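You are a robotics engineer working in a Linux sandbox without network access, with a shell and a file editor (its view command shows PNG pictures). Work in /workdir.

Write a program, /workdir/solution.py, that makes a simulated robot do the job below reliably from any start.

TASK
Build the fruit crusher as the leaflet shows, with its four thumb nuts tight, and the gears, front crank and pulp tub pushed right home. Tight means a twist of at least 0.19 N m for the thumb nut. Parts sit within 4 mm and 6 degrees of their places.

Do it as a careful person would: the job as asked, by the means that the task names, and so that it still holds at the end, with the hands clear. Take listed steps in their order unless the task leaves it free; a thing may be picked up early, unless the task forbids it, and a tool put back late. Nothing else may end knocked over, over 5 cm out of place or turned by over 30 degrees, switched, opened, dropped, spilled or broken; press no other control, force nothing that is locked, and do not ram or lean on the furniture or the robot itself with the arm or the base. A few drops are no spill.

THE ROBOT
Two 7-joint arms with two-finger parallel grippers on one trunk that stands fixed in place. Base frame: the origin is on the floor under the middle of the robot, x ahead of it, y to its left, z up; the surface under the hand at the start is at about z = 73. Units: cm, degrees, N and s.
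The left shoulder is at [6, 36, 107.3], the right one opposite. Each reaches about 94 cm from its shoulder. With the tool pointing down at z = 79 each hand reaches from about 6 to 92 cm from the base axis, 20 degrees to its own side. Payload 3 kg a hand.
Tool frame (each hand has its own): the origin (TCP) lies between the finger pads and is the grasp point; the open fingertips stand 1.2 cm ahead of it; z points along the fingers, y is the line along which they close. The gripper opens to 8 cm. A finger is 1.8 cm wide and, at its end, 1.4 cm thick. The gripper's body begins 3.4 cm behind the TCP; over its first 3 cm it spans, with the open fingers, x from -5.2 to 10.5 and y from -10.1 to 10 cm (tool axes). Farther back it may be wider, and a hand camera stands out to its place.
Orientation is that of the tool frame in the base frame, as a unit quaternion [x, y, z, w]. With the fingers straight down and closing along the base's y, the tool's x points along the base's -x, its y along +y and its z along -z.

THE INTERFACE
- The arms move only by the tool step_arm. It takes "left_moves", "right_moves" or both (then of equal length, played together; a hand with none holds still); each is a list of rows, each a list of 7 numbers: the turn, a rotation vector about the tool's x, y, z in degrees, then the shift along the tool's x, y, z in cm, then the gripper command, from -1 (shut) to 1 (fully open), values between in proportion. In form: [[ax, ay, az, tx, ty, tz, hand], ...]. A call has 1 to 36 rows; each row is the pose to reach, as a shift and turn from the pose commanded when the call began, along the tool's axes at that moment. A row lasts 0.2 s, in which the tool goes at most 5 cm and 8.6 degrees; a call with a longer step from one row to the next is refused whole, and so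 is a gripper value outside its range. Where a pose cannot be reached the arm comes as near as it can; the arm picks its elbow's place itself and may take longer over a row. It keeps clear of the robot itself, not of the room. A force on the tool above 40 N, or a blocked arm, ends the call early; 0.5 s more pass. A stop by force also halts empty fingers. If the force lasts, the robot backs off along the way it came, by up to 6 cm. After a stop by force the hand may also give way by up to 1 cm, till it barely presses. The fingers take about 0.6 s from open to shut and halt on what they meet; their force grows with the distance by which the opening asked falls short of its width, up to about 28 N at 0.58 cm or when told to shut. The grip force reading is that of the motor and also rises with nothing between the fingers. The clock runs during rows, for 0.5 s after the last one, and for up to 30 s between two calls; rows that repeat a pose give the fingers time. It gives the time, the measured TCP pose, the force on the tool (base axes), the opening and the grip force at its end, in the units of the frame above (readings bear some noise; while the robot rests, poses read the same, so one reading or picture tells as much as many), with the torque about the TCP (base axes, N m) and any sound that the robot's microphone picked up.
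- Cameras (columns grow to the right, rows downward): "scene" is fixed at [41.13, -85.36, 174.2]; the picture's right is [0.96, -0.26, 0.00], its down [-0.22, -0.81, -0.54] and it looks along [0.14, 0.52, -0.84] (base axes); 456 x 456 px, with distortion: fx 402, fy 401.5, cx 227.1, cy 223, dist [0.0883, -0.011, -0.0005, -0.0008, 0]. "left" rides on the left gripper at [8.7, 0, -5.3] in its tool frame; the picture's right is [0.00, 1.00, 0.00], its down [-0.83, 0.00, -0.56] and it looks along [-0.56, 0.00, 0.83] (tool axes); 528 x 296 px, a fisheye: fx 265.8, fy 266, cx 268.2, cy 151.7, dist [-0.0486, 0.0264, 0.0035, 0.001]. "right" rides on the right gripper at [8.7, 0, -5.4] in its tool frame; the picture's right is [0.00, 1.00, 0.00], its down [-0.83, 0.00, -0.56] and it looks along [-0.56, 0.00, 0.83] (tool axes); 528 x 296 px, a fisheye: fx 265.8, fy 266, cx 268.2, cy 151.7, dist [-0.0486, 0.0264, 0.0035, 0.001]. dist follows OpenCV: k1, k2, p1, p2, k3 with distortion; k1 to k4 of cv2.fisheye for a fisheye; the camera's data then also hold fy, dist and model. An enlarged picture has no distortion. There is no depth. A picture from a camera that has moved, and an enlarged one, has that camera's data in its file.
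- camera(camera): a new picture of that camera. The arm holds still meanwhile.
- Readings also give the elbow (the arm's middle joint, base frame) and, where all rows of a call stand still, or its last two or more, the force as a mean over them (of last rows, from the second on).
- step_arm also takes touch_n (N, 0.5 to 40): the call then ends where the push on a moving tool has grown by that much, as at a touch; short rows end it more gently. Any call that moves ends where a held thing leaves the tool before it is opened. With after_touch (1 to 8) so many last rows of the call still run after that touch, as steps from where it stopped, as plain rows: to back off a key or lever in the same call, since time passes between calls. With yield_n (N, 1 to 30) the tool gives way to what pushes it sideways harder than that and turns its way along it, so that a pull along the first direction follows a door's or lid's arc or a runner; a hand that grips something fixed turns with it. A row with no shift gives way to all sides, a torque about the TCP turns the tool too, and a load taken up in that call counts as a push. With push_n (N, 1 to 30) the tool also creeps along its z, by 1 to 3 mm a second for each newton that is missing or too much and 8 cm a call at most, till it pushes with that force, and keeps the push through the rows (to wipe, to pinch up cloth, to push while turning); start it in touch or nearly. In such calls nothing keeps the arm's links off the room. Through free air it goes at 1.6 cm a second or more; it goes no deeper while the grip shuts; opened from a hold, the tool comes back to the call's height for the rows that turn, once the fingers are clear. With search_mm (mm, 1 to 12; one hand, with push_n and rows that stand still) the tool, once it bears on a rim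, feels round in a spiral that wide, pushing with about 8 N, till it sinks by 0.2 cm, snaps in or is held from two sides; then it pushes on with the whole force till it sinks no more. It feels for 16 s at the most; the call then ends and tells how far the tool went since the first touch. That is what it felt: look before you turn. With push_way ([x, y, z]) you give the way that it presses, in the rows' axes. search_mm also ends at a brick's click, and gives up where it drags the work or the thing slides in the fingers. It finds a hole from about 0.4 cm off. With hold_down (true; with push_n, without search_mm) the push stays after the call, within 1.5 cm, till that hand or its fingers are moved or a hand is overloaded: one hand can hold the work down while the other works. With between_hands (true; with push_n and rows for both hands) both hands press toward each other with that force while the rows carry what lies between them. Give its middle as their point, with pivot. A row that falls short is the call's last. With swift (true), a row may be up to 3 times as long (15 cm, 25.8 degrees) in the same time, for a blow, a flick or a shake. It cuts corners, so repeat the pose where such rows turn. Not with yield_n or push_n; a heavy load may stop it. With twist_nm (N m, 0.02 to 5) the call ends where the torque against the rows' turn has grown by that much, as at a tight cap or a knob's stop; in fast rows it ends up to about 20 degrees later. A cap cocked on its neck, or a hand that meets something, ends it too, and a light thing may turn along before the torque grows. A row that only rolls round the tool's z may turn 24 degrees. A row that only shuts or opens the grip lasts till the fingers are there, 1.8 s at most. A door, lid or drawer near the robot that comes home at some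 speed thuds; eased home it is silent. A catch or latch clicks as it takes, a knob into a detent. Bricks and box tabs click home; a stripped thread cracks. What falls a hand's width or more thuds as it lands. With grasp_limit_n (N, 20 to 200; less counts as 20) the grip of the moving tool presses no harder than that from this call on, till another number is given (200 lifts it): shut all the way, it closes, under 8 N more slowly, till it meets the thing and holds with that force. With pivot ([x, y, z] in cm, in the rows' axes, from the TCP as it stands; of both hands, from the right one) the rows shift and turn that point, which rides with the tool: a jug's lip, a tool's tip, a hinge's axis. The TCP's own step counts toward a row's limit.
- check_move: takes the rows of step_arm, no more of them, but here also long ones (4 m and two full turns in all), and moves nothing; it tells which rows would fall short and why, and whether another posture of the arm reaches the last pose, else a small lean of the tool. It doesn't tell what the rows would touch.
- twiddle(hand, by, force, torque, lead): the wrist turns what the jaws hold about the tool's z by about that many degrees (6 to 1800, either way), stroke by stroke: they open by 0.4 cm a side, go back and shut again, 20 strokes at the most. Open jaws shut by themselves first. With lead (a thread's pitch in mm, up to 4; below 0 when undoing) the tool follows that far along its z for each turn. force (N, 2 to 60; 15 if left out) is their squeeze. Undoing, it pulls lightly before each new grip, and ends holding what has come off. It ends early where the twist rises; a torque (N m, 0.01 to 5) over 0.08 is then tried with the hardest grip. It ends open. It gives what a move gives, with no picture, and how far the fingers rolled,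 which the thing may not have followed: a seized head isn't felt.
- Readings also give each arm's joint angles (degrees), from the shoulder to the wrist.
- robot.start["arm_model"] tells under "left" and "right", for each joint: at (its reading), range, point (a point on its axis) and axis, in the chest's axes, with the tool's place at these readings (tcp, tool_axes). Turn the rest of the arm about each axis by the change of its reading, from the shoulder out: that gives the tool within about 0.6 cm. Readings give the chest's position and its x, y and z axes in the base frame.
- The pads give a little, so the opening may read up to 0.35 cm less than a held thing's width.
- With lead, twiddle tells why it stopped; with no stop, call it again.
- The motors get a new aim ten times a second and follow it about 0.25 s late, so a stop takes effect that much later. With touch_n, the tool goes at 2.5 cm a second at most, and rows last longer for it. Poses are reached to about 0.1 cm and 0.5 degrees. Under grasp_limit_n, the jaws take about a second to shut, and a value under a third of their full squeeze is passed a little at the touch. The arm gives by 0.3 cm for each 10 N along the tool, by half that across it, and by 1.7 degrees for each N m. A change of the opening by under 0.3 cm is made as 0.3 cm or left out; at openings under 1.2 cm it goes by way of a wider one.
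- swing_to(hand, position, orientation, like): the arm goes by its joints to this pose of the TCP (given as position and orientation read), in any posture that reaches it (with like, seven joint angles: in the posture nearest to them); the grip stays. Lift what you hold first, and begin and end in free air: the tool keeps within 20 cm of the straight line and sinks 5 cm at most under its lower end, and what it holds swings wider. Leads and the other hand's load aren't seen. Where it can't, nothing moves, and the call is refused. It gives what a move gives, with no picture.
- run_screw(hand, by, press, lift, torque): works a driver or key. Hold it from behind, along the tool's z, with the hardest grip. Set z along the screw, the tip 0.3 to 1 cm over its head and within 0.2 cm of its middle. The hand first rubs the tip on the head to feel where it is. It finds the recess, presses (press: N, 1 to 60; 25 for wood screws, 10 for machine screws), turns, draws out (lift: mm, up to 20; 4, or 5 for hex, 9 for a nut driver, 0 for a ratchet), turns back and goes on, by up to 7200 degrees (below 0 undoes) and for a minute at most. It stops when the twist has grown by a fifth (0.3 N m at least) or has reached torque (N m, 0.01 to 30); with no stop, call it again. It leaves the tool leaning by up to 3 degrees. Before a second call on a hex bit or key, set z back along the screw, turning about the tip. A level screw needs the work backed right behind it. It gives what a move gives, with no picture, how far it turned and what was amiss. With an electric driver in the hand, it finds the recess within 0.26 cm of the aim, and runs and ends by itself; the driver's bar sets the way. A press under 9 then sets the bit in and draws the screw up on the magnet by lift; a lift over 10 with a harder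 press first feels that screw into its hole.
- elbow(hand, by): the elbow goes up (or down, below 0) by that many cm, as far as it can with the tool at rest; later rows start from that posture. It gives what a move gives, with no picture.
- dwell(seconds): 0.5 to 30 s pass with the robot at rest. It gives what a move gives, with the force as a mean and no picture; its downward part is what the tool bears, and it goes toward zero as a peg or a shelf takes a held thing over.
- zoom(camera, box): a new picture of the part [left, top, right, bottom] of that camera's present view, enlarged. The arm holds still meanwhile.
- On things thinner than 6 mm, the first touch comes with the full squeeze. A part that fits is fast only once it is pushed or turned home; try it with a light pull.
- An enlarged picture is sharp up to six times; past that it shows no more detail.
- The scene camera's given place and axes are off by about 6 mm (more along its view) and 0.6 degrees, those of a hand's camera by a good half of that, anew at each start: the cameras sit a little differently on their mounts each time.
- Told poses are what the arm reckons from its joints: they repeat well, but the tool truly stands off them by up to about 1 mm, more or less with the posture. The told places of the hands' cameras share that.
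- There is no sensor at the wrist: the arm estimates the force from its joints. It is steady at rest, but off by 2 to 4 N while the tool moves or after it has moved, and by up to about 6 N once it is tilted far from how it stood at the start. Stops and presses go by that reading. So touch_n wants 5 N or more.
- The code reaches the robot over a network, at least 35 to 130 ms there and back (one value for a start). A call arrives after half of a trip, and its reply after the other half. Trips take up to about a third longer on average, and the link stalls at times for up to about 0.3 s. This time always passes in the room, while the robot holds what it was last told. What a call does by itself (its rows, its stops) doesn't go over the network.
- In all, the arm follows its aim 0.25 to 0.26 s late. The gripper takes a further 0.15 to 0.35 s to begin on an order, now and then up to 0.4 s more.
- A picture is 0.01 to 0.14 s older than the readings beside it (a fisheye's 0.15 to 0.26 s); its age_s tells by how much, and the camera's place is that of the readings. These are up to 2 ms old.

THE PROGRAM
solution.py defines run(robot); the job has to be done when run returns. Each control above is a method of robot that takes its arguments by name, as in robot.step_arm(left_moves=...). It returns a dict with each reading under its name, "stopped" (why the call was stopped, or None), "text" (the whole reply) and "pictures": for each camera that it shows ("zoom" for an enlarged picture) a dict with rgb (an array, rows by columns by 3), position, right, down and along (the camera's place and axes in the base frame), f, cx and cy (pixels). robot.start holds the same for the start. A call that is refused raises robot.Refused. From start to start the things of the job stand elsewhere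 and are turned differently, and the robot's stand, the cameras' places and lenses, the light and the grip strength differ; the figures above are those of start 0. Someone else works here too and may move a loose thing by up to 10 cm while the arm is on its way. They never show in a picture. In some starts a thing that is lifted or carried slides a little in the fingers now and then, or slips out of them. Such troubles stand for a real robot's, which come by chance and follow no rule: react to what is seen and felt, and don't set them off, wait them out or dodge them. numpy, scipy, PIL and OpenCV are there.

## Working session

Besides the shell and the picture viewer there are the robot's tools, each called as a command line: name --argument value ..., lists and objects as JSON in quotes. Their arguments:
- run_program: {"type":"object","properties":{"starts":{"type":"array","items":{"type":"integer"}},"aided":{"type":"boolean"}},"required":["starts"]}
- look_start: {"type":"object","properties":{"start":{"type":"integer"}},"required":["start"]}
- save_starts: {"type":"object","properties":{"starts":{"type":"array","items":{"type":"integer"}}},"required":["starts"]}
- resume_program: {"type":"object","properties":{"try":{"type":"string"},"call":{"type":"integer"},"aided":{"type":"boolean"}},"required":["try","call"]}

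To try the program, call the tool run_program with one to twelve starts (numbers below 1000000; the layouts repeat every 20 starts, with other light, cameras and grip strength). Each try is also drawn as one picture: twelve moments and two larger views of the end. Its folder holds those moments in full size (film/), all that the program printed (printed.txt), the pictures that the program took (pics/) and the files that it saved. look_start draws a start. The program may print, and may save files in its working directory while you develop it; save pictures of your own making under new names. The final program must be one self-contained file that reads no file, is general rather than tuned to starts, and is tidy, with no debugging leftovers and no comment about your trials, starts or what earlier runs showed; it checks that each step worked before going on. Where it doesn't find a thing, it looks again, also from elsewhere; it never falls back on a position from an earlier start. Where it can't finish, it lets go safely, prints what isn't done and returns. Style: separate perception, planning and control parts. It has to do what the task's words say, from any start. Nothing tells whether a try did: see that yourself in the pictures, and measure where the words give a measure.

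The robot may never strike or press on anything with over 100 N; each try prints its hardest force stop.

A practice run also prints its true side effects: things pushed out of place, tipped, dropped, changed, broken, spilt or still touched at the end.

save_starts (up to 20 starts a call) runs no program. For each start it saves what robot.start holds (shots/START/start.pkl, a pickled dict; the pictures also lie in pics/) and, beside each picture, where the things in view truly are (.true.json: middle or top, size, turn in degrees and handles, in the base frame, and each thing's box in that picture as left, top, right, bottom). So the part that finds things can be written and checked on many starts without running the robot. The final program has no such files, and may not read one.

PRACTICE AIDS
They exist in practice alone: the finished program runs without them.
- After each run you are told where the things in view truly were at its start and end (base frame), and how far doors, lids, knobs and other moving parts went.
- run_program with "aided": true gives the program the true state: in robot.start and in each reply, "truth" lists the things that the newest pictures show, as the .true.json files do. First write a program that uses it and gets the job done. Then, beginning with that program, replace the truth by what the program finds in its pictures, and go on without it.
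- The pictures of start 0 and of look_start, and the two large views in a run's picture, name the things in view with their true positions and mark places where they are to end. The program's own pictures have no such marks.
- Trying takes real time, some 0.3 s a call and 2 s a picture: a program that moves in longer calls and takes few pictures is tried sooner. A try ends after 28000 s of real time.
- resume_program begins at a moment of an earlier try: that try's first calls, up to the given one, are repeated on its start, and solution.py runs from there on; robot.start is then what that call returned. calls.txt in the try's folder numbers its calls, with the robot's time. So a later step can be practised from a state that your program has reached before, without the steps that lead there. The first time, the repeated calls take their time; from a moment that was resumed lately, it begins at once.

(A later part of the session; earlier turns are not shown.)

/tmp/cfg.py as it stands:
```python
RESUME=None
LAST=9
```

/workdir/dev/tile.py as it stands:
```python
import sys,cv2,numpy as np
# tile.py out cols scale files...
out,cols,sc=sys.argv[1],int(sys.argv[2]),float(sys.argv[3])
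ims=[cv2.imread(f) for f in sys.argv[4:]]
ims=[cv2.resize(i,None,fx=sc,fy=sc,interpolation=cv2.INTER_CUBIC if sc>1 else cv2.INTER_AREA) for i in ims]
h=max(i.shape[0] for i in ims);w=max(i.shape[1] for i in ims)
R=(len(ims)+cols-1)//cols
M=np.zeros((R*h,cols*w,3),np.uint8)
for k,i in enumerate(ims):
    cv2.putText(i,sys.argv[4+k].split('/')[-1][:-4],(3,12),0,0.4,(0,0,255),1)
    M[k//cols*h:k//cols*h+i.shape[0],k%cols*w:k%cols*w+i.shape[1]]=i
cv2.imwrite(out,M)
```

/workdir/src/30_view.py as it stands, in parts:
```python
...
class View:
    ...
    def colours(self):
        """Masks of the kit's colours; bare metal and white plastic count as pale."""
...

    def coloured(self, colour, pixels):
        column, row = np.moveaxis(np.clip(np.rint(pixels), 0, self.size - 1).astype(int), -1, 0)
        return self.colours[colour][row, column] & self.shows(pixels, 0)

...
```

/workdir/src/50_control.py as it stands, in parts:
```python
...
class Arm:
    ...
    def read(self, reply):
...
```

```bash
cd /workdir && cat src/50_control.py src/55_handle.py src/60_job.py; cat dev/mk.sh dev/build.sh dev/hooks.py dev/x_run.py dev/env.py
```

```text
# ======================================================================================
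# Control
# ======================================================================================

class Setback(Exception):
    """A step went wrong in a way that another attempt may mend."""


class Arm:
    """One arm with its gripper and camera."""

    ROW_CM, ROW_DEGREES, ROWS_PER_CALL = 4.8, 8.2, 20

    def __init__(self, robot, side):
        self.robot, self.side = robot, side
        start = robot.start
        chest = from_axes(start["chest position"], start["chest axes"])
        self.kinematics = Kinematics(start["arm_model"][side], chest)
        self.read(start)
        self.lens = {key: start["pictures"][side][key] for key in ("f", "cx", "cy")}
        self.mount = inverse(self.tool) @ View(start["pictures"][side], self.tool, self.opening).told
        self.correction = np.zeros(6)
        self.jaws = min(8.0, self.opening)

    def read(self, reply):
        self.tool = shift(*reply[f"{self.side}_position"])
        self.tool[:3, :3] = Rotation.from_quat(reply[f"{self.side}_orientation"]).as_matrix()
        self.force = np.array(reply[f"{self.side}_force"], float)
        self.opening = float(reply[f"{self.side}_gripper_width"])
        self.joints = np.array(reply[f"{self.side}_joint angles"], float)
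        self.stopped = reply["stopped"]
        return reply

    def play(self, poses, **options):
        """Runs one row for each pose."""
        rows = [[*np.roll(to_twist(inverse(self.tool) @ pose), 3).tolist(), self.jaws / 4 - 1]
                for pose in poses]
        return self.read(self.robot.step_arm(**{f"{self.side}_moves": rows}, **options))

    def paced(self, waypoints, pace):
        """One pose a row along the waypoints, easing in and out; `pace` 1 is full speed."""
        points = [self.tool, *waypoints]
        legs = [max(np.divide(gap(a, b), (self.ROW_CM, self.ROW_DEGREES))) + 1e-6
                for a, b in zip(points, points[1:])]
        ends = np.cumsum(legs)
        count = int(np.ceil(ends[-1] / pace + 1.5))
        steps = np.minimum(1, 0.4 * np.minimum(np.arange(count) + 1, count - np.arange(count)))
        poses = []
        for reached in np.cumsum(steps) / steps.sum() * ends[-1]:
            leg = min(np.searchsorted(ends, reached), len(legs) - 1)
            poses.append(blend(points[leg + 1], points[leg], (ends[leg] - reached) / legs[leg]))
        return poses

    def follow(self, waypoints, pace=1.0):
        """Moves through free air."""
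        poses = self.paced(waypoints, pace) + [waypoints[-1]]
        for part in np.array_split(poses, -(-len(poses) // self.ROWS_PER_CALL)):
            self.play(part)
            distance, angle = gap(self.tool, part[-1])
            if self.stopped or distance > 0.5 or angle > 2:
                raise Setback(f"the {self.side} arm fell short: {self.stopped}")

    def creep(self, goal, speed=1.0, touch=10):
        """Moves straight to a pose at `speed` cm/s, or until it meets `touch` newtons."""
        distance, angle = gap(self.tool, goal)
        count = int(np.clip(np.ceil(max(distance, angle / 8) / (0.2 * speed)), 1, 36))
        self.play([blend(self.tool, goal, (k + 1) / count) for k in range(count)], touch_n=touch)
        return not self.stopped

    def set_jaws(self, opening):
        self.jaws = float(np.clip(opening, 0, 8))
        self.play([self.tool])

    def raise_elbow(self):
        self.read(self.robot.elbow(hand=self.side, by=30))

    def picture(self, point, radius):
        """An enlarged view of a ball about the point."""
        local = apply(inverse(self.tool @ self.mount), point)
        off_axis = np.arctan2(np.linalg.norm(local[:2]), local[2])
        column, row = unit(local[:2]) * off_axis * self.lens["f"] + [self.lens["cx"], self.lens["cy"]]
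        half = np.clip(np.arctan2(radius, np.linalg.norm(local)) * self.lens["f"], 44, 205)
        column, row = np.clip(column, half + 1, 527 - half), np.clip(row, 9, 287)
        area = [float(v) for v in (column - half, row - 8, column + half, row + 8)]
        self.read(self.robot.dwell(seconds=0.5))
        reply = self.robot.zoom(camera=self.side, box=area)
        view = View(reply["pictures"]["zoom"], self.tool, self.opening)
        view.pose = view.corrected(self.correction)
        keep_view(self, view)  #D
        return view


class Handler:
    """Looks at, picks up, carries and lines up things, with one arm at a time."""

    def __init__(self, robot):
        self.robot = robot
        self.left, self.right = Arm(robot, "left"), Arm(robot, "right")
        self.arm = self.left
        self.scene = Scene()
        self.planner = Planner(self.scene, [self.right, self.left])
        self.frames = {}
        self.headroom = TALLEST
        self.load = self.grip = self.grasp = None

    # ---- Moving ----

    def obstacles(self):
        return Obstacles(self.scene.level + self.headroom, self.scene.bodies(self.load))

    def movers(self, tool):
        held = [(self.load.shape, tool @ self.grasp)] if self.load else []
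        return hand_bodies(tool, self.arm.opening) + held

    def travel(self, goal):
        arm = self.arm
        path = route(arm.kinematics, arm.joints, arm.tool, goal, self.movers, self.obstacles())
        arm.follow(path, 0.6 if self.load else 1.0)
        if abs(arm.joints[2]) > 30:
            arm.raise_elbow()

    def park(self):
        side = 1 if self.arm is self.left else -1
        self.travel(hold(self.arm.kinematics.shoulder + [24, side * 26, 4], side * 30))

    def use(self, arm):
        if arm is not self.arm:
            self.park()
            self.arm = arm

    # ---- Looking ----

    def look(self, target, distance, radius, yaw=None, lean=30):
        """A view of a ball about the target, or None if the arm can't get there."""
        yaw = self.arm.kinematics.bearing(target) if yaw is None else yaw
        for pose in viewpoints(self.arm, self.obstacles(), target, distance, yaw, lean):
            self.travel(pose)
            return self.arm.picture(target, radius)
        return None

    def find_frame(self):
        self.use(self.right)
        for spot in ((58, -15), (58, 15), (58, -45)):
            wide = self.look([*spot, TABLE_Z], 50, 50, yaw=0, lean=20)
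            for patch in wide.patches("green")[:2] if wide else ():
                view = self.look(wide.on_level(patch, TABLE_Z + 8), 40, 21, yaw=0)
                found = self.scene.sightings([view], Finder("frame"), 1) if view else []
                for pose, _ in found:
                    self.scene.things.append(Thing("frame", pose @ turn(Z, 180 * (pose[0, 0] < 0))))
                    return
        raise Setback("the frame is nowhere to be seen")

    def calibrate_camera(self):
        arm = self.arm
        target = apply(self.scene.frame, [0, 0, 10])
        bearing = arm.kinematics.bearing(target)
        side = 1 if arm is self.right else -1
        views = [self.look(target, 32, 15, bearing + side * swing, 10) for swing in (-70, 40, 150)]
        pads = []
        for opening in (6.5, 2.0):
            arm.set_jaws(opening)
            pads.append(arm.picture(apply(arm.tool, PAD_MIDDLE * Z), opening / 2 + 2.4))
        arm.set_jaws(8)
        arm.correction, self.frames[arm] = calibrate([v for v in views if v], pads, self.scene.frame)
        note('calibrated', arm.side, arm.correction, to_twist(self.frames[arm]))  #D
        self.scene.move_frame(self.frames[arm])
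        self.scene.level = np.mean([frame[2, 3] for frame in self.frames.values()])

    def sweep(self, spots, swing=0):
        """Views from above of spots given in the frame's axes."""
        targets = apply(self.scene.frame, [(*spot, 0) for spot in spots])
        views = [self.look(target, 47, 26, self.arm.kinematics.bearing(target) + swing)
                 for target in targets]
        return [view for view in views if view]

    def survey(self):
        self.find_frame()
        views = []
        for arm in (self.right, self.left):
            self.use(arm)
            self.calibrate_camera()
            views += self.sweep(STATIONS[arm.side])
        missing = self.scene.take_stock(views)
        note('missing', missing)  #D
        self.headroom = 0

    def locate(self, thing):
        """Measures a loose thing from close by. Tells whether it is still there."""
        view = self.arm.picture(thing.middle, thing.shape.radius + 1.5)
        swivel = min(4, np.degrees(0.2 / thing.shape.radius))
        slack = [0.25, 0.25, 0.06, 0.2, 3 if thing.kind in ("roller", "gear") else 0.2, swivel]
        pivot = shift(*thing.middle) @ turn(Z, heading(thing.pose[:3, 1]) - 90)
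        pose, rating = search([view], thing.shape, thing.pose, slack, self.scene.bodies(thing), pivot)
        note('locate', thing.kind, twist_between(thing.pose, pose), rating)  #D
        show(view, [(thing.shape, pose)], self.scene.bodies(thing), f'locate {rating:.2f}')  #D
        if rating > SURE:
            thing.pose = pose
        return rating > SURE

    def measure_frame(self, view, *without):
        """Takes the frame's pose from a view, so that the arm's own errors drop out."""
        scene = self.scene
        scene.move_frame(self.frames[self.arm])
        pivot = shift(*self.arm.tool[:3, 3])
        pose, rating = search([view], SHAPES["frame"], scene.frame, [0.12] * 3 + [0.15] * 3,
                              scene.bodies(scene.things[0], *without), pivot)
        note('frame', twist_between(pivot, pose @ inverse(scene.frame) @ pivot), rating)  #D
        if rating > 0.35:
            scene.move_frame(pose)

    def measure_load(self, view):
        """Takes from a view how the load sits between the pads."""
        tool, load = self.arm.tool, self.load
        pivot = tool @ shift(z=PAD_MIDDLE)
        for slack in ([0.12, 0.04, 0.12, 0.5, 1.5, 0.5], [0.5, 0.05, 0.5, 1, 10, 1]):
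            pose, rating = search([view], load.shape, tool @ self.grasp, slack,
                                  self.scene.bodies(load), pivot)
            note('load', load.kind, to_twist(inverse(tool) @ pose @ self.grip.pose), rating)  #D
            if rating > SURE:
                load.pose, self.grasp = pose, inverse(tool) @ pose
                return
        show(view, [(load.shape, pose)], [], f'load? {rating:.2f}')  #D
        raise Setback(f"the {load.kind} doesn't sit in the hand as it should")

    def inspect(self, thing, slack, radius=None):
        """Measures a thing on the frame. Returns its pose in the frame's axes, or None."""
        view = self.arm.picture(thing.middle, radius or thing.shape.radius + 3)
        self.measure_frame(view)
        others = self.scene.bodies(thing)
        pose, rating = search([view], thing.shape, thing.pose, slack, others, thing.pose)
        note('inspect', thing.kind, to_twist(inverse(self.scene.frame) @ pose), rating)  #D
        show(view, [(thing.shape, pose), others[0]], others[1:], f'inspect {rating:.2f}')  #D
        if rating < SURE:
            return None
        thing.pose = pose
        return inverse(self.scene.frame) @ pose

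    # ---- Handling ----

    def pick(self, move):
        thing, grip = move.thing, move.grip
        self.use(move.arm)
        arm = self.arm
        thing.pose = thing.pose @ move.symmetry
        arm.jaws = grip.width + SPARE_OPENING
        self.travel(thing.pose @ grip.pose @ shift(z=-HOVER))
        if not self.locate(thing):
            raise Setback(f"the {thing.kind} is no longer where it was")
        tool = thing.pose @ grip.pose
        arm.follow([tool @ shift(z=-4)], 0.5)
        if not arm.creep(tool, 2.0):
            raise Setback(f"something is in the way of the {thing.kind}")
        arm.set_jaws(0)
        if not -0.5 < arm.opening - grip.width < 0.3:
            raise Setback(f"the jaws missed the {thing.kind}")
        self.load, self.grip, self.grasp = thing, grip, inverse(grip.pose)
        arm.follow([shift(z=4) @ arm.tool], 0.2)

    def carrying_to(self, place):
        """The tool pose that has the load at a place given in the frame's axes."""
        return self.scene.frame @ place @ inverse(self.grasp)

    def line_up(self, place, focus, radius):
        """Brings the load to a place on the frame by looking at both in one view."""
        for _ in range(4):
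            view = self.arm.picture(apply(self.scene.frame, focus), radius)
            self.measure_load(view)
            self.measure_frame(view)
            show(view, [(self.load.shape, self.load.pose), self.scene.bodies()[0]], self.scene.bodies(self.load)[1:], 'line up')  #D
            goal = self.carrying_to(place)
            distance, angle = gap(self.arm.tool, goal)
            note('line up', twist_between(self.arm.tool, goal))  #D
            if distance < 0.25 and angle < 1:
                return
            self.arm.creep(goal, 2.0)

    def slide(self, place, speed=0.8, touch=9):
        """Eases the load to a place on the frame. Returns how far short of it the load ends."""
        goal = self.carrying_to(place)
        self.arm.creep(goal, speed, touch)
        note('slide', to_twist(inverse(self.scene.frame @ place) @ self.arm.tool @ self.grasp), self.arm.stopped)  #D
        return gap(self.arm.tool @ self.grasp, goal @ self.grasp)[0]

    def let_go(self, spare=0.8):
        self.load.pose = self.arm.tool @ self.grasp
        self.load = None
        self.arm.set_jaws(self.grip.width + spare)

    def withdraw(self, distance=HOVER):
        self.arm.follow([self.arm.tool @ shift(z=-distance)], 0.3)


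# ======================================================================================
# The job
# ======================================================================================

class Builder(Handler):
    """The leaflet's steps. Places are given in the frame's axes."""

    def fetch(self, kind, way_in):
        move = self.planner.to_seat(kind, [self.scene.frame @ place for place in way_in])
        if move is None:
            raise Setback(f"no {kind} can be brought to its place")
        note('move', move.arm.side, kind, move.thing.middle, move.cost)  #D
        self.pick(move)
        self.scene.move_frame(self.frames[self.arm])
        self.travel(self.carrying_to(way_in[0]))
        return self.load

    def fit_block(self, end, side):
        seat = shift(end * SHAFT_X, side * WALL_Y, NOTCH_FLOOR + 1.3)
        block = self.fetch("block", [shift(z=4.5) @ seat, seat])
        self.line_up(shift(z=3.4) @ seat, seat[:3, 3] + 2 * Z, 5)
        self.slide(shift(z=2.9) @ seat)
        self.slide(shift(z=2.0) @ seat, 0.5)
        self.slide(shift(z=-0.1) @ seat)
        self.let_go()
        block.fitted = True
        self.withdraw()
        self.inspect(block, [0.1, 0.1, 0.1, 1, 1, 1])

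    def fit_roller(self, end):
        seat = shift(end * SHAFT_X, 0, SHAFT_Z)
        roller = self.fetch("roller", [shift(z=6.5) @ seat, seat])
        self.line_up(shift(z=4.2) @ seat, seat[:3, 3] + [0, -6, 3], 7)
        self.slide(shift(z=3.6) @ seat)
        self.slide(shift(z=2.6) @ seat, 0.5)
        self.slide(shift(z=-0.05) @ seat)
        self.let_go()
        roller.fitted = True
        self.withdraw()
        self.inspect(roller, [0.1, 0.1, 0.1, 0.5, 2, 0.5])

    def fit_bar(self, side):
        seat = shift(0, side * WALL_Y, WALL_TOP + 0.5)
        bar = self.fetch("bar", [shift(z=4.5) @ seat, shift(z=0.6) @ seat])
        self.line_up(shift(z=3.2) @ seat, apply(inverse(self.scene.frame) @ self.arm.tool, [4.5, 0, 1]), 9)
        self.slide(shift(z=2.7) @ seat)
        self.slide(shift(z=1.9) @ seat, 0.5)
        self.slide(shift(z=0.5) @ seat)
        self.let_go()
        bar.fitted, bar.pose = True, self.scene.frame @ seat
        self.withdraw()
        self.inspect(bar, [0.1, 0.1, 0.15, 0.5, 0.7, 0.5])

    def fit_nut(self, end, side):
        seat = shift(end * STUD_X, side * WALL_Y, STUD_TOP + 1.6)
        nut = self.fetch("nut", [shift(z=2) @ seat, seat])
        self.line_up(shift(z=0.9) @ seat, seat[:3, 3] - Z, 5)
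        self.slide(shift(z=0.3) @ seat)
        self.slide(shift(z=-1.4) @ seat, 0.4, 6)
        self.load = None
        for _ in range(4):
            self.arm.read(self.robot.twiddle(hand=self.arm.side, by=720, force=15, torque=0.3, lead=1.25))
            note('nut z', (inverse(self.scene.frame) @ self.arm.tool @ self.grasp)[:3, 3])  #D
            self.arm.picture(apply(self.scene.frame, seat[:3, 3] - 2 * Z), 4)
        nut.fitted, nut.pose = True, self.arm.tool @ self.grasp
        self.withdraw()
        self.inspect(nut, [0.05, 0.05, 0.3, 0.5, 0.5, 0.1])

    def steps(self):
        corners = [(end, side) for side in SIGNS for end in SIGNS]
        return ([("survey", self.survey, ())]
                + [("block", self.fit_block, corner) for corner in corners]
                + [("roller", self.fit_roller, (end,)) for end in SIGNS]
                + [("bar", self.fit_bar, (side,)) for side in SIGNS]
                + [("nut", self.fit_nut, corner) for corner in corners])
#!/bin/bash
# mk.sh LAST [run step]  -> dev build, optionally resuming at a step of a run
cd /workdir
if [ -n "$2" ]; then f=$(ls runs/$2*/state_$(printf %02d $3)_*.pkl | tail -1); echo "RESUME='$(base64 -w0 $f)'" > /tmp/cfg.py; echo $f; else echo "RESUME=None" > /tmp/cfg.py; fi
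echo "LAST=$1" >> /tmp/cfg.py
dev/build.sh /tmp/cfg.py dev/x_run.py $EXTRA
#!/bin/bash
# build.sh final            -> tidy solution.py
# build.sh [extra files]    -> dev build with hooks
cd /workdir
if [ "$1" = final ]; then cat src/*.py | grep -v '#D$' > solution.py
else cat src/*.py dev/hooks.py "$@" > solution.py; fi
python3 -m py_compile solution.py && wc -l solution.py


# ---------------------------------------------------------------- dev hooks
import time as _time, pickle as _pickle, os as _os
np.set_printoptions(suppress=True, linewidth=200, precision=2)
_CALLS = [0]
_T0 = _time.time()
def note(*a):
    with open('log.txt', 'a') as f: print(f'[{_CALLS[0]} {_time.time()-_T0:.0f}s]', *[np.round(x, 3) if isinstance(x, (float, np.floating)) else x for x in a], file=f)
def keep_view(arm, view):
    view.call = _CALLS[0]
    with open('views.pkl', 'ab') as f:
        _pickle.dump(dict(call=_CALLS[0], side=arm.side, tool=arm.tool, opening=arm.opening, correction=arm.correction, truth=_TRUTH[0]), f)
_TRUTH = [None]
class Logged:
    def __init__(s, robot): s._r = robot; s.start = robot.start; s.Refused = robot.Refused
    def __getattr__(s, name):
        if name.startswith('_'): raise AttributeError(name)
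        def call(**kw):
            try: r = getattr(s._r, name)(**kw)
            except s.Refused as e:
                note('  REFUSED', name, e); raise
            _CALLS[0] += 1
            if r.get('truth') is not None: _TRUTH[0] = r['truth']
            h = kw.get('hand') or kw.get('camera') or ('left' if 'left_moves' in kw else 'right')
            o = {k: v for k, v in kw.items() if not k.endswith('_moves') and k not in ('hand', 'box', 'camera')}
            if name == 'zoom' or h + '_position' not in r: note('  .', name, h[0], r['text'][:300] if name == 'check_move' else '')
            else:
                rows = kw.get(h + '_moves', [])
                note('  .', name, h[0], len(rows), np.array(rows[-1]) if rows else '', o or '', 'p', np.array(r[h + '_position']), 'F', np.array(r[h + '_force']).round(1), 'M', np.array(r[h + '_moment']),
                     'w', r[h + '_gripper_width'], 'j', np.array(r[h + '_joint angles']).round().astype(int), r['stopped'] or '')
                extra = [l for l in r['text'].split('\n') if l.strip() and not l.startswith(('left_', 'right_', 'chest', 'time', 'truth', 'left joints', 'right joints'))]
                if extra: note('    T', ' | '.join(extra)[:500])
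            return r
        return call
def show(view, items, others=(), txt=''):
    im = np.ascontiguousarray(view.rgb[:, :, ::-1])
    for k, (sh, T) in enumerate(items):
        px = view.edges_of(sh, T, [o for j, o in enumerate(items) if j != k] + list(others))[1]
        for p in px: cv2.circle(im, tuple(np.round(p * 16).astype(int)), 10, (255, 0, 255) if k == 0 else (0, 255, 255), -1, cv2.LINE_AA, 4)
    cv2.putText(im, txt, (3, 520), 0, 0.6, (0, 0, 255), 2)
    cv2.imwrite(f'o{_CALLS[0]:04d}.jpg', im, [cv2.IMWRITE_JPEG_QUALITY, 88])
    names = {id(v): k for k, v in SHAPES.items()}
    with open('shown.pkl', 'ab') as f:
        _pickle.dump(dict(call=view.call, txt=txt, items=[(names.get(id(s)), T) for s, T in items], others=[(names.get(id(s)), T) for s, T in others]), f)

def save_state(b, k):
    d = dict(step=k, calls=_CALLS[0], start={a: v for a, v in b.robot.start.items() if a not in ('pictures', 'truth')},
             pics={s: {a: (v if a != 'rgb' else v[:4, :4]) for a, v in b.robot.start['pictures'][s].items()} for s in ('left', 'right')},
             arms={a.side: {x: v for x, v in a.__dict__.items() if x not in ('robot', 'kinematics')} for a in (b.left, b.right)},
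             frames={a.side: f for a, f in b.frames.items()}, arm=b.arm.side, level=b.scene.level, headroom=b.headroom,
             things=[{x: v for x, v in t.__dict__.items() if x != 'shape'} for t in b.scene.things])
    _pickle.dump(d, open(f'state_{k:02d}_{_CALLS[0]}.pkl', 'wb'))
def run(robot):
    import base64
    robot = Logged(robot); first = 0
    if RESUME:
        d = _pickle.loads(base64.b64decode(RESUME)); robot.start = dict(d['start'], pictures=d['pics'])
    b = Builder(robot)
    if RESUME:
        first, _CALLS[0] = d['step'], d['calls']
        for a in (b.left, b.right): a.__dict__.update(d['arms'][a.side]); b.frames[a] = d['frames'][a.side]
        b.arm, b.scene.level, b.headroom = getattr(b, d['arm']), d['level'], d['headroom']
        for t in d['things']: b.scene.things.append(Thing(t['kind'], t['pose'])); b.scene.things[-1].__dict__.update(t)
    for k, (name, f, args) in enumerate(b.steps()):
        if first <= k <= LAST + 1:
            save_state(b, k)
            if k > LAST: break
            note('=====', k, name, args); f(*args)
import os
os.environ['OMP_NUM_THREADS']=os.environ['OPENBLAS_NUM_THREADS']='1'
import json,sys,glob,time,pickle
for _f in sorted(glob.glob('/workdir/src/*.py')): exec(compile(open(_f).read(),_f,'exec'))
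np.set_printoptions(suppress=True,linewidth=160)
def load(f):
    c=json.load(open(f[:-4]+'.json'));c['rgb']=cv2.imread(f)[:,:,::-1].copy();v=View(c,np.eye(4),8);v.name=f;return v
def draw(v,items,sc=1.0,txt=None):
    im=cv2.resize(v.rgb[:,:,::-1],None,fx=sc,fy=sc,interpolation=cv2.INTER_CUBIC if sc>1 else cv2.INTER_AREA)
    for k,(sh,T) in enumerate(items):
        _,px,_,_=v.edges_of(sh,T,[o for j,o in enumerate(items) if j!=k])
        for p in px: cv2.circle(im,tuple(np.round(((p+.5)*sc-.5)*16).astype(int)),8,(255,0,255),-1,cv2.LINE_AA,4)
    if txt: cv2.putText(im,txt,(3,14),0,0.45,(0,0,255),1)
    return im
def tile(ims,cols,out):
    ims=list(ims)
    while len(ims)%cols: ims.append(np.zeros_like(ims[0]))
    cv2.imwrite(out,np.vstack([np.hstack(ims[i:i+cols]) for i in range(0,len(ims),cols)]))
def loadrun(run):
    run=run if '/' in run else glob.glob(f'/workdir/runs/{run}*')[0]
    recs=[]
    with open(run+'/views.pkl','rb') as f:
        while True:
            try: recs.append(pickle.load(f))
            except EOFError: break
    files=sorted(glob.glob(run+'/pics/*_zoom.png'),key=lambda f:int(f.split('/')[-1].split('_')[0]))[-len(recs):]
    out=[]
    for f,r in zip(files,recs):
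        v=load(f); v.__dict__.update(r); v.screens=hand_bodies(v.tool,v.opening)[:3]; v.pose=v.corrected(r['correction'] if r['correction'].shape==(6,) else np.zeros(6)); out.append(v)
    return out
def note(*a): pass
NAMES={'bearing block':'block','fluted roller':'roller','gear':'gear','keeper bar':'bar','crank':'crank','hopper':'hopper','pulp tub':'tub','thumb nut':'nut'}
def truth(start):
    seen={}
    for f in glob.glob(f'/workdir/shots/{start%20}/pics/*.true.json'):
        for t in json.load(open(f))['things']: seen[(t['name'],tuple(t['centre']))]=(NAMES[t['name']],np.array(t['centre']),t['yaw'])
    return list(seen.values())
FRAMES=[(60,-20),(60,-15),(45,-10),(60,-10),(60,-15),(55,-15),(65,-15),(50,-10),(55,-5),(55,-5),(55,-5),(60,-5),(45,-5),(60,-25),(55,-10),(60,-20),(60,-5),(75,-15),(45,-25),(65,-25)]
def survey_views(run):
    V=loadrun(run); fr=np.load(os.path.dirname(V[0].name)+'/../frame.npy'); fr=shift(*fr[:3,3])@turn(Z,heading(fr[:3,0])); out=[]
    for side in ('left','right'):
        W=[v for v in V if v.side==side]; pads=[v for v in W if v.opening<7]; k=W.index(pads[-1]); fv=[v for v in W[k+1:k+5] if v.focal>505]
        c,f=calibrate(fv,pads,fr)
        for v in W:
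            if v not in pads: v.pose=v.corrected(c); out.append(v)
    return out,f
```

```bash
cd /workdir && python3 - <<'E'
s=open('src/30_view.py').read()
s=s.replace('''    def coloured(self, colour, pixels):''','''    def patches(self, colour):
        """The middle pixels of the patches of a colour, largest first."""
        _, _, sizes, middles = cv2.connectedComponentsWithStats(self.colours[colour].astype(np.uint8))
        return middles[1:][np.argsort(-sizes[1:, cv2.CC_STAT_AREA])]

    def coloured(self, colour, pixels):''')
open('src/30_view.py','w').write(s)
E
dev/mk.sh 9
```

```text
1514 solution.py
```

View /workdir/start0/pics/000_scene.png

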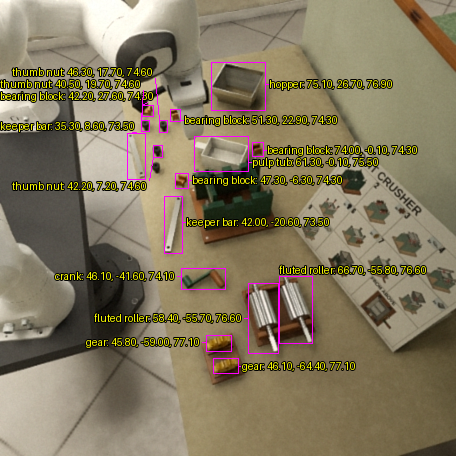

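run_program --starts '[28]' --aided true

```text
start 28: the program crashed; ended at 295 s after 182 calls; force stops 0; side effects: none; picture: runs/014_start28/film.png
truly, at the start (base frame, cm): bearing block middle [49.1, 37.2, 74.3], turned 121.0 degrees; bearing block middle [45.7, 22.5, 74.3], turned -132.0 degrees; bearing block middle [30.6, 1.1, 74.3], turned -174.0 degrees; bearing block middle [42.4, 11.4, 74.3], turned 41.0 degrees; fluted roller middle [52.5, -40.0, 76.6], turned -9.0 degrees; gear middle [39.6, -43.6, 77.1], turned -1.0 degrees; keeper bar middle [35.2, -2.8, 73.5], turned -5.0 degrees; fluted roller middle [60.8, -41.4, 76.6], turned 171.0 degrees; gear middle [39.5, -49.0, 77.1], turned -1.0 degrees; keeper bar middle [39.5, -5.0, 73.5], turned 0.0 degrees; crank middle [50.3, -23.2, 74.1], turned 20.0 degrees; hopper middle [72.9, 34.3, 76.9], turned -160.0 degrees; pulp tub middle [58.8, 14.7, 75.5], turned 108.0 degrees; thumb nut middle [34.1, 34.0, 74.6], turned -86.0 degrees; thumb nut middle [32.4, 28.1, 74.6], turned -77.0 degrees; thumb nut middle [43.9, 29.4, 74.6], turned -90.0 degrees
truly, at the end (base frame, cm): bearing block middle [57.6, 0.6, 84.2], turned 91.0 degrees; bearing block middle [52.4, 0.6, 84.2], turned -90.0 degrees; bearing block middle [52.4, -10.6, 84.2], turned -90.0 degrees; bearing block middle [57.6, -10.6, 84.2], turned 90.0 degrees; fluted roller middle [52.6, -40.1, 76.6], turned -9.0 degrees; gear middle [39.6, -43.6, 77.1], turned -1.0 degrees; keeper bar middle [35.2, -2.8, 73.5], turned -5.0 degrees; fluted roller middle [57.6, -6.8, 86.0], turned 92.0 degrees; gear middle [39.5, -49.0, 77.1], turned -1.0 degrees; keeper bar middle [39.5, -5.0, 73.5], turned 0.0 degrees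; crank middle [50.3, -23.2, 74.1], turned 20.0 degrees; hopper middle [72.9, 34.3, 76.9], turned -160.0 degrees; pulp tub middle [58.8, 14.7, 75.5], turned 108.0 degrees; thumb nut middle [34.1, 34.0, 74.6], turned -86.0 degrees; thumb nut middle [32.4, 28.1, 74.6], turned -77.0 degrees; thumb nut middle [43.9, 29.4, 74.6], turned -90.0 degrees
Traceback (most recent call last):
  File "solution.py", line 1514, in run
    note('=====', k, name, args); f(*args)
                                  ~^^^^^^^
  File "solution.py", line 1400, in fit_roller
    roller = self.fetch("roller", [shift(z=6.5) @ seat, seat])
  File "solution.py", line 1379, in fetch
    raise Setback(f"no {kind} can be brought to its place")
<run_path>.Setback: no roller can be brought to its place
```

```bash
cd /workdir && grep -v '  \. ' runs/014_start28/log.txt | cut -c1-220 | head -150; ls runs/014_start28
```

```text
[0 0s] ===== 0 survey ()
[7 7s] sightings frame [([55.6, -4.8], 0.7)]
[23 23s] calibrated right [ 0.29  0.02  0.23  0.12 -0.08  0.02] [55.16 -4.89 72.99  0.16  0.09 -0.01]
[45 44s]     T left hand out of reach, approached as far as the arm can: row 1
[49 48s]     T left hand out of reach, approached as far as the arm can: row 1
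[58 55s] calibrated left [ 0.02 -0.43  0.   -0.23 -0.08 -0.08] [54.88 -4.87 72.98  0.17  0.07  0.06]
[71 68s] sightings leaflet [([77.2, -24.5], 0.85)]
[71 72s] sightings roller rack [([57.2, -38.9], 0.64)]
[71 73s] sightings gear rack [([39.8, -46.1], 0.62)]
[71 76s] sightings hopper [([72.7, 34.4], 0.81), ([56.2, 10.9], 0.28)]
[71 78s] sightings tub [([57.0, 14.3], 0.77)]
[71 81s] sightings bar [([39.7, -4.8], 0.78), ([35.4, -2.6], 0.71), ([102.7, 20.0], 0.53), ([19.6, -61.5], 0.47), ([37.9, -5.1], 0.51)]
[71 82s] sightings crank [([45.9, -20.5], 0.69)]
[71 84s] sightings block [([48.9, 37.3], 0.62), ([45.5, 22.6], 0.59), ([42.7, 11.6], 0.51), ([30.7, 1.3], 0.57)]
[71 87s] sightings nut [([43.8, 29.5], 0.84), ([33.9, 34.1], 0.86), ([32.2, 28.3], 0.81), ([33.0, 12.1], 0.75), ([27.5, 21.6], 0.27)]
[71 87s] missing []
[71 87s] ===== 1 block (1, 1)
[71 87s] move left block [48.91 37.33 74.2 ] 1.467
[74 98s] locate block [-0.04 -0.13  0.01  0.22  0.08  0.17] 0.908
[82 113s] load block [ 0.03  0.02 -0.03 -0.13  0.07  0.15] 0.917
[82 113s] frame [-0.07 -0.   -0.09 -0.27 -0.14 -0.02] 0.858
[82 113s] line up [ 0.   -0.05 -1.26 -0.23 -0.48  0.07]
[85 117s] load block [ 0.06  0.02 -0.03 -0.12  0.11  0.19] 0.93
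[85 117s] frame [-0.08 -0.03 -0.07 -0.23 -0.16 -0.05] 0.792
[85 117s] line up [ 0.01 -0.07 -0.01  0.05 -0.09  0.08]
[86 118s] slide [ 0.06  0.03 -0.05  0.41 -0.14 -0.08] None
[87 121s] slide [-0.06 -0.01  0.03 -0.05  0.09 -0.08] None
[88 124s] slide [ 0.04 -0.01  0.08 -0.28 -0.25 -0.08] None
[92 127s] frame [-0.09  0.01 -0.06 -0.26 -0.13 -0.03] 0.853
[92 128s] inspect block [ 2.63  5.6  11.2   0.21 -0.18  0.  ] 0.91
[92 128s] ===== 2 block (-1, 1)
[92 128s] move right block [45.52 22.64 74.29] 1.354
[97 134s] locate block [ 0.23 -0.06 -0.01  0.2   0.08 -0.28] 0.911
[104 147s] load block [ 0.01 -0.01 -0.    0.11  0.56  0.17] 0.924
[104 147s] frame [-0.14 -0.03  0.   -0.24 -0.56 -0.05] 0.908
[104 147s] line up [-0.13 -0.11 -1.12 -0.2  -0.25  0.34]
[107 151s] load block [ 0.   -0.01 -0.02  0.04  0.41 -0.17] 0.918
[107 151s] frame [-0.12 -0.04  0.04 -0.21 -0.5   0.03] 0.856
[107 151s] line up [ 0.01 -0.03 -0.03  0.25  0.12 -0.38]
[108 152s] slide [-0.03  0.01 -0.01 -0.25 -0.12  0.39] None
[109 155s] slide [ 0.02 -0.03 -0.03  0.55  0.11 -0.08] None
[110 158s] slide [-0.02  0.    0.05 -0.25 -0.01 -0.07] None
[114 162s] frame [-0.13 -0.02  0.   -0.22 -0.43  0.01] 0.907
[114 162s] inspect block [-2.58  5.61 11.16  0.09  0.71 -0.07] 0.934
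[114 162s] ===== 3 block (1, -1)
[114 162s] move right block [42.72 11.58 74.32] 2.228
[117 165s] locate block [-0.22 -0.   -0.06  0.04  0.15 -0.14] 0.9
[124 178s] load block [ 0.05 -0.04  0.02 -0.13  0.95 -0.04] 0.919
[124 179s] frame [-0.18 -0.04 -0.02  0.14 -0.53  0.04] 0.727
[124 179s] line up [-0.29 -0.11 -1.19  0.55  0.52 -0.35]
[127 183s] load block [ 0.09 -0.01 -0.02 -0.13  0.77 -0.08] 0.904
[127 183s] frame [-0.09 -0.06  0.01  0.16 -0.18  0.  ] 0.628
[127 183s] line up [ 0.12 -0.02 -0.03 -0.01 -0.12  0.15]
[128 185s] slide [ 0.03 -0.05 -0.03  0.01  0.12 -0.15] None
[129 187s] slide [ 0.    0.03  0.06  0.12 -0.56 -0.15] None
[130 191s] slide [-0.    0.03  0.13  0.01  0.12  0.31] None
[134 195s] frame [-0.16 -0.05  0.06  0.1  -0.53  0.01] 0.761
[134 195s] inspect block [ 2.63 -5.57 11.17 -0.21  0.69  0.19] 0.911
[134 195s] ===== 4 block (-1, -1)
[134 195s] move right block [30.65  1.28 74.27] 2.072
[137 198s] locate block [ 0.07 -0.01  0.02  0.26  0.11 -0.04] 0.945
[145 211s] load block [0.34 0.01 0.   0.12 0.23 1.13] 0.896
[145 211s] frame [-0.13 -0.04  0.02  0.19 -0.46  0.04] 0.919
[145 211s] line up [-0.48 -0.19 -1.1   0.22 -0.14  1.16]
[148 214s] load block [0.33 0.   0.   0.03 0.17 1.46] 0.905
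[148 215s] frame [-0.18 -0.05 -0.06  0.16 -0.44 -0.03] 0.75
[148 215s] line up [-0.08  0.01 -0.11 -0.18  0.05 -0.17]
[149 216s] slide [ 0.01  0.05 -0.01 -0.17  0.17 -0.29] None
[150 218s] slide [ 0.01 -0.   -0.    0.18 -0.05  0.29] None
[151 221s] slide [ 0.04 -0.06  0.19  0.06 -0.05 -0.29] None
[155 225s] frame [-0.06 -0.07  0.07  0.23 -0.24 -0.02] 0.798
[155 225s] inspect block [-2.66 -5.63 11.14 -0.27  0.39 -0.3 ] 0.939
[155 225s] ===== 5 roller (1,)
[155 225s] move right roller [ 61.05 -41.34  76.59] 1.834
[158 229s] locate roller [-0.04  0.    0.16  0.38  1.68 -0.15] 0.644
[166 244s] load roller [-0.05 -0.1  -0.29 -0.16  2.44 -0.6 ] 0.511
[166 244s] frame [-0.01  0.07  0.09 -0.16  0.    0.12] 0.726
[166 244s] line up [-0.1   0.06 -2.49  2.35 -0.3  -0.58]
[169 249s] load roller [-0.03 -0.14 -0.24 -0.11  3.3  -0.31] 0.39
[169 250s] load roller [-0.02 -0.15  0.05  0.2  10.23 -0.01] 0.678
[169 250s] frame [-0.01  0.05  0.06 -0.21 -0.07  0.01] 0.756
[169 250s] line up [-0.08 -0.01  0.31  7.59  0.35  0.5 ]
[172 254s] load roller [-0.05 -0.15  0.03  0.01 10.72 -0.13] 0.645
[172 254s] frame [-0.03  0.04  0.1  -0.13 -0.11  0.  ] 0.71
[172 254s] line up [ 0.01 -0.01 -0.    1.02 -0.   -0.05]
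[175 258s] load roller [-0.05 -0.13  0.    0.09 10.88 -0.07] 0.638
[175 258s] frame [-0.03  0.04  0.1  -0.16 -0.13  0.01] 0.705
[175 258s] line up [-0.04 -0.05  0.02 -0.24 -0.01 -0.07]
[176 260s] slide [-0.11 -0.02  0.03  0.24 -0.15  0.05] None
[177 263s] slide [ 0.03 -0.01  0.21  0.57  0.2  -0.16] None
[178 267s] slide [-0.    0.02 -0.11 -0.58  0.18  0.  ] None
[182 271s] frame [-0.03  0.05  0.06 -0.18 -0.1   0.02] 0.742
[182 272s] inspect roller [ 2.73  0.   11.73 -1.47 -2.76 -0.52] 0.359
[182 272s] ===== 6 roller (-1,)
calls.txt
film
film.png
log.txt
o0074.jpg
o0082.jpg
o0085.jpg
o0092.jpg
o0097.jpg
o0104.jpg
o0107.jpg
o0114.jpg
o0117.jpg
o0124.jpg
o0127.jpg
o0134.jpg
o0137.jpg
o0145.jpg
o0148.jpg
o0155.jpg
o0158.jpg
o0166.jpg
o0169.jpg
o0172.jpg
o0175.jpg
o0182.jpg
pics
printed.txt
shown.pkl
solution.py
state_00_0.pkl
state_01_71.pkl
state_02_92.pkl
state_03_114.pkl
state_04_134.pkl
state_05_155.pkl
state_06_182.pkl
views.pkl
```

```bash
cd /workdir && python3 dev/tile.py view/a.jpg 3 1.0 runs/014_start28/o0158.jpg runs/014_start28/o0166.jpg runs/014_start28/o0169.jpg runs/014_start28/o0172.jpg runs/014_start28/o0175.jpg runs/014_start28/o0182.jpg; sed -n '/===== 5/,$p' runs/014_start28/log.txt | cut -c1-250
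```

```text
[155 225s] ===== 5 roller (1,)
[155 225s] move right roller [ 61.05 -41.34  76.59] 1.834
[156 227s]   . step_arm r 15 [ -5.97  -6.36 100.57   8.19  37.35   7.8   -0.47]  p [ 61.11 -47.83  84.58] F [ 0.5 -0.8 -1.2] M [0.04 0.07 0.1 ] w 2.05 j [ -9  25  -3 118   1  44 -94] 
[157 228s]   . dwell r 0  {'seconds': 0.5} p [ 61.13 -47.81  84.6 ] F [ 0.4 -0.9 -1.3] M [0.03 0.07 0.08] w 2.05 j [ -9  25  -3 118   1  44 -94] 
[158 229s]   . zoom r 
[158 229s] locate roller [-0.04  0.    0.16  0.38  1.68 -0.15] 0.644
[159 230s]   . step_arm r 5 [-1.73 -0.46  0.56 -0.05  0.05  3.63 -0.47]  p [ 60.6  -47.65  80.95] F [-0.4 -1.1  2.1] M [0.14 0.05 0.19] w 2.05 j [ -9  30  -3 118   2  42 -94] 
[160 231s]   . step_arm r 10 [ 0.04  0.36 -0.36  0.06 -0.02  3.94 -0.47] {'touch_n': 10} p [ 59.99 -47.62  77.1 ] F [ 0.  -1.1  0.7] M [0.09 0.09 0.07] w 2.05 j [ -8  34  -4 118   3  37 -94] 
[161 232s]   . step_arm r 1 [ 0.  0.  0.  0.  0.  0. -1.]  p [ 59.97 -47.61  77.1 ] F [-1.9 -0.3  2.5] M [0.05 0.04 0.34] w 0.9 j [ -8  34  -4 118   3  37 -95] 
[162 235s]   . step_arm r 7 [ 0.    0.    0.    0.    0.63 -3.95 -1.  ]  p [ 60.01 -47.65  81.04] F [ 0.3 -0.8 -6.4] M [-0.3   0.17 -0.04] w 0.9 j [ -7  29  -5 119   2  41 -94] 
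[163 238s]   . step_arm r 11 [  4.1    0.98  -4.07 -15.16   2.71 -13.06  -1.  ]  p [ 61.98 -32.53  94.32] F [-0.1 -2.3 -3.8] M [-0.19 -0.09  0.12] w 0.9 j [  2  14   2 119   0  52 -81] 
[164 241s]   . step_arm r 10 [  5.01  -0.56  -5.44 -19.09   5.75   3.28  -1.  ]  p [ 57.76 -13.02  91.31] F [-0.8 -1.1 -2.2] M [-0.14  0.07  0.09] w 0.9 j [ 14  16  10 123  -4  41 -64] 
[165 242s]   . dwell r 0  {'seconds': 0.5} p [ 57.77 -13.02  91.34] F [-0.8 -1.  -2.2] M [-0.16  0.06  0.1 ] w 0.9 j [ 14  16  10 123  -4  41 -64] 
[166 244s]   . zoom r 
[166 244s] load roller [-0.05 -0.1  -0.29 -0.16  2.44 -0.6 ] 0.511
[166 244s] frame [-0.01  0.07  0.09 -0.16  0.    0.12] 0.726
[166 244s] line up [-0.1   0.06 -2.49  2.35 -0.3  -0.58]
[167 247s]   . step_arm r 7 [ 0.31 -2.36  0.57 -0.06  0.09  2.49 -1.  ] {'touch_n': 10} p [ 57.71 -12.94  88.87] F [ 0.7  0.1 -2.3] M [-0.34  0.25  0.05] w 0.9 j [ 13  18  11 125  -2  36 -65] 
[168 248s]   . dwell r 0  {'seconds': 0.5} p [ 57.7  -12.95  88.84] F [ 0.7  0.  -2.3] M [-0.32  0.24  0.07] w 0.9 j [ 13  18  11 125  -2  36 -65] 
[169 249s]   . zoom r 
[169 249s] load roller [-0.03 -0.14 -0.24 -0.11  3.3  -0.31] 0.39
[169 250s] load roller [-0.02 -0.15  0.05  0.2  10.23 -0.01] 0.678
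[169 250s] frame [-0.01  0.05  0.06 -0.21 -0.07  0.01] 0.756
[169 250s] line up [-0.08 -0.01  0.31  7.59  0.35  0.5 ]
[170 252s]   . step_arm r 3 [-0.43 -7.59 -0.46 -0.01  0.08 -0.31 -1.  ] {'touch_n': 10} p [ 57.6  -12.99  89.19] F [ 0.  -1.3 -4.7] M [-0.16  0.14  0.01] w 0.9 j [  8  17  15 127   9  33 -75] 
[171 253s]   . dwell r 0  {'seconds': 0.5} p [ 57.6  -12.98  89.17] F [ 0.  -1.4 -4.6] M [-0.15  0.15  0.02] w 0.9 j [  8  17  15 127   9  33 -75] 
[172 254s]   . zoom r 
[172 254s] load roller [-0.05 -0.15  0.03  0.01 10.72 -0.13] 0.645
[172 254s] frame [-0.03  0.04  0.1  -0.13 -0.11  0.  ] 0.71
[172 254s] line up [ 0.01 -0.01 -0.    1.02 -0.   -0.05]
[173 256s]   . step_arm r 1 [ 0.01 -1.02  0.05  0.01 -0.01  0.   -1.  ] {'touch_n': 10} p [ 57.66 -12.93  89.13] F [-0.7 -1.3 -4.9] M [-0.19  0.06  0.02] w 0.9 j [  7  17  16 127  11  33 -77] 
[174 257s]   . dwell r 0  {'seconds': 0.5} p [ 57.67 -12.94  89.13] F [-0.6 -1.4 -4.8] M [-0.16  0.06  0.03] w 0.9 j [  7  17  16 127  11  33 -77] 
[175 258s]   . zoom r 
[175 258s] load roller [-0.05 -0.13  0.    0.09 10.88 -0.07] 0.638
[175 258s] frame [-0.03  0.04  0.1  -0.16 -0.13  0.01] 0.705
[175 258s] line up [-0.04 -0.05  0.02 -0.24 -0.01 -0.07]
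[176 260s]   . step_arm r 4 [ 0.02  0.24  0.06  0.16  0.04  0.56 -1.  ] {'touch_n': 9} p [ 57.53 -13.01  88.54] F [ 0.6  0.  -2.3] M [-0.33  0.09  0.13] w 0.9 j [  7  18  16 127  11  32 -77] 
[176 260s] slide [-0.11 -0.02  0.03  0.24 -0.15  0.05] None
[177 263s]   . step_arm r 11 [-0.14  0.24  0.08  0.17 -0.1   0.98 -1.  ] {'touch_n': 9} p [ 57.64 -13.    87.68] F [-1.1 -2.7  0.2] M [0.17 0.07 0.19] w 0.9 j [  7  19  16 127  11  31 -77] 
[177 263s] slide [ 0.03 -0.01  0.21  0.57  0.2  -0.16] None
[178 267s]   . step_arm r 18 [ 0.16  0.57 -0.19  0.54 -0.01  2.73 -1.  ] {'touch_n': 9} p [ 57.63 -12.97  84.87] F [-1.  -1.  -0.3] M [ 0.08 -0.05  0.13] w 0.9 j [  8  23  15 127   9  28 -76] 
[178 267s] slide [-0.    0.02 -0.11 -0.58  0.18  0.  ] None
[179 269s]   . step_arm r 1 [ 0.    0.    0.    0.    0.    0.   -0.57]  p [ 57.64 -12.98  84.82] F [-0.6 -0.1 -0.8] M [-0.1   0.03  0.08] w 1.69 j [  8  23  14 127   9  28 -76] 
[180 270s]   . step_arm r 8 [ 0.    0.    0.    0.    0.   -7.5  -0.57]  p [ 57.73 -14.31  92.16] F [-0.2 -1.7 -1.9] M [0.09 0.03 0.22] w 1.69 j [  6  13  15 127  10  37 -77] 
[181 270s]   . dwell r 0  {'seconds': 0.5} p [ 57.73 -14.3   92.15] F [-0.1 -1.6 -1.8] M [0.07 0.05 0.2 ] w 1.69 j [  6  13  15 127  10  37 -77] 
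[182 271s]   . zoom r 
[182 271s] frame [-0.03  0.05  0.06 -0.18 -0.1   0.02] 0.742
[182 272s] inspect roller [ 2.73  0.   11.73 -1.47 -2.76 -0.52] 0.359
[182 272s] ===== 6 roller (-1,)
```

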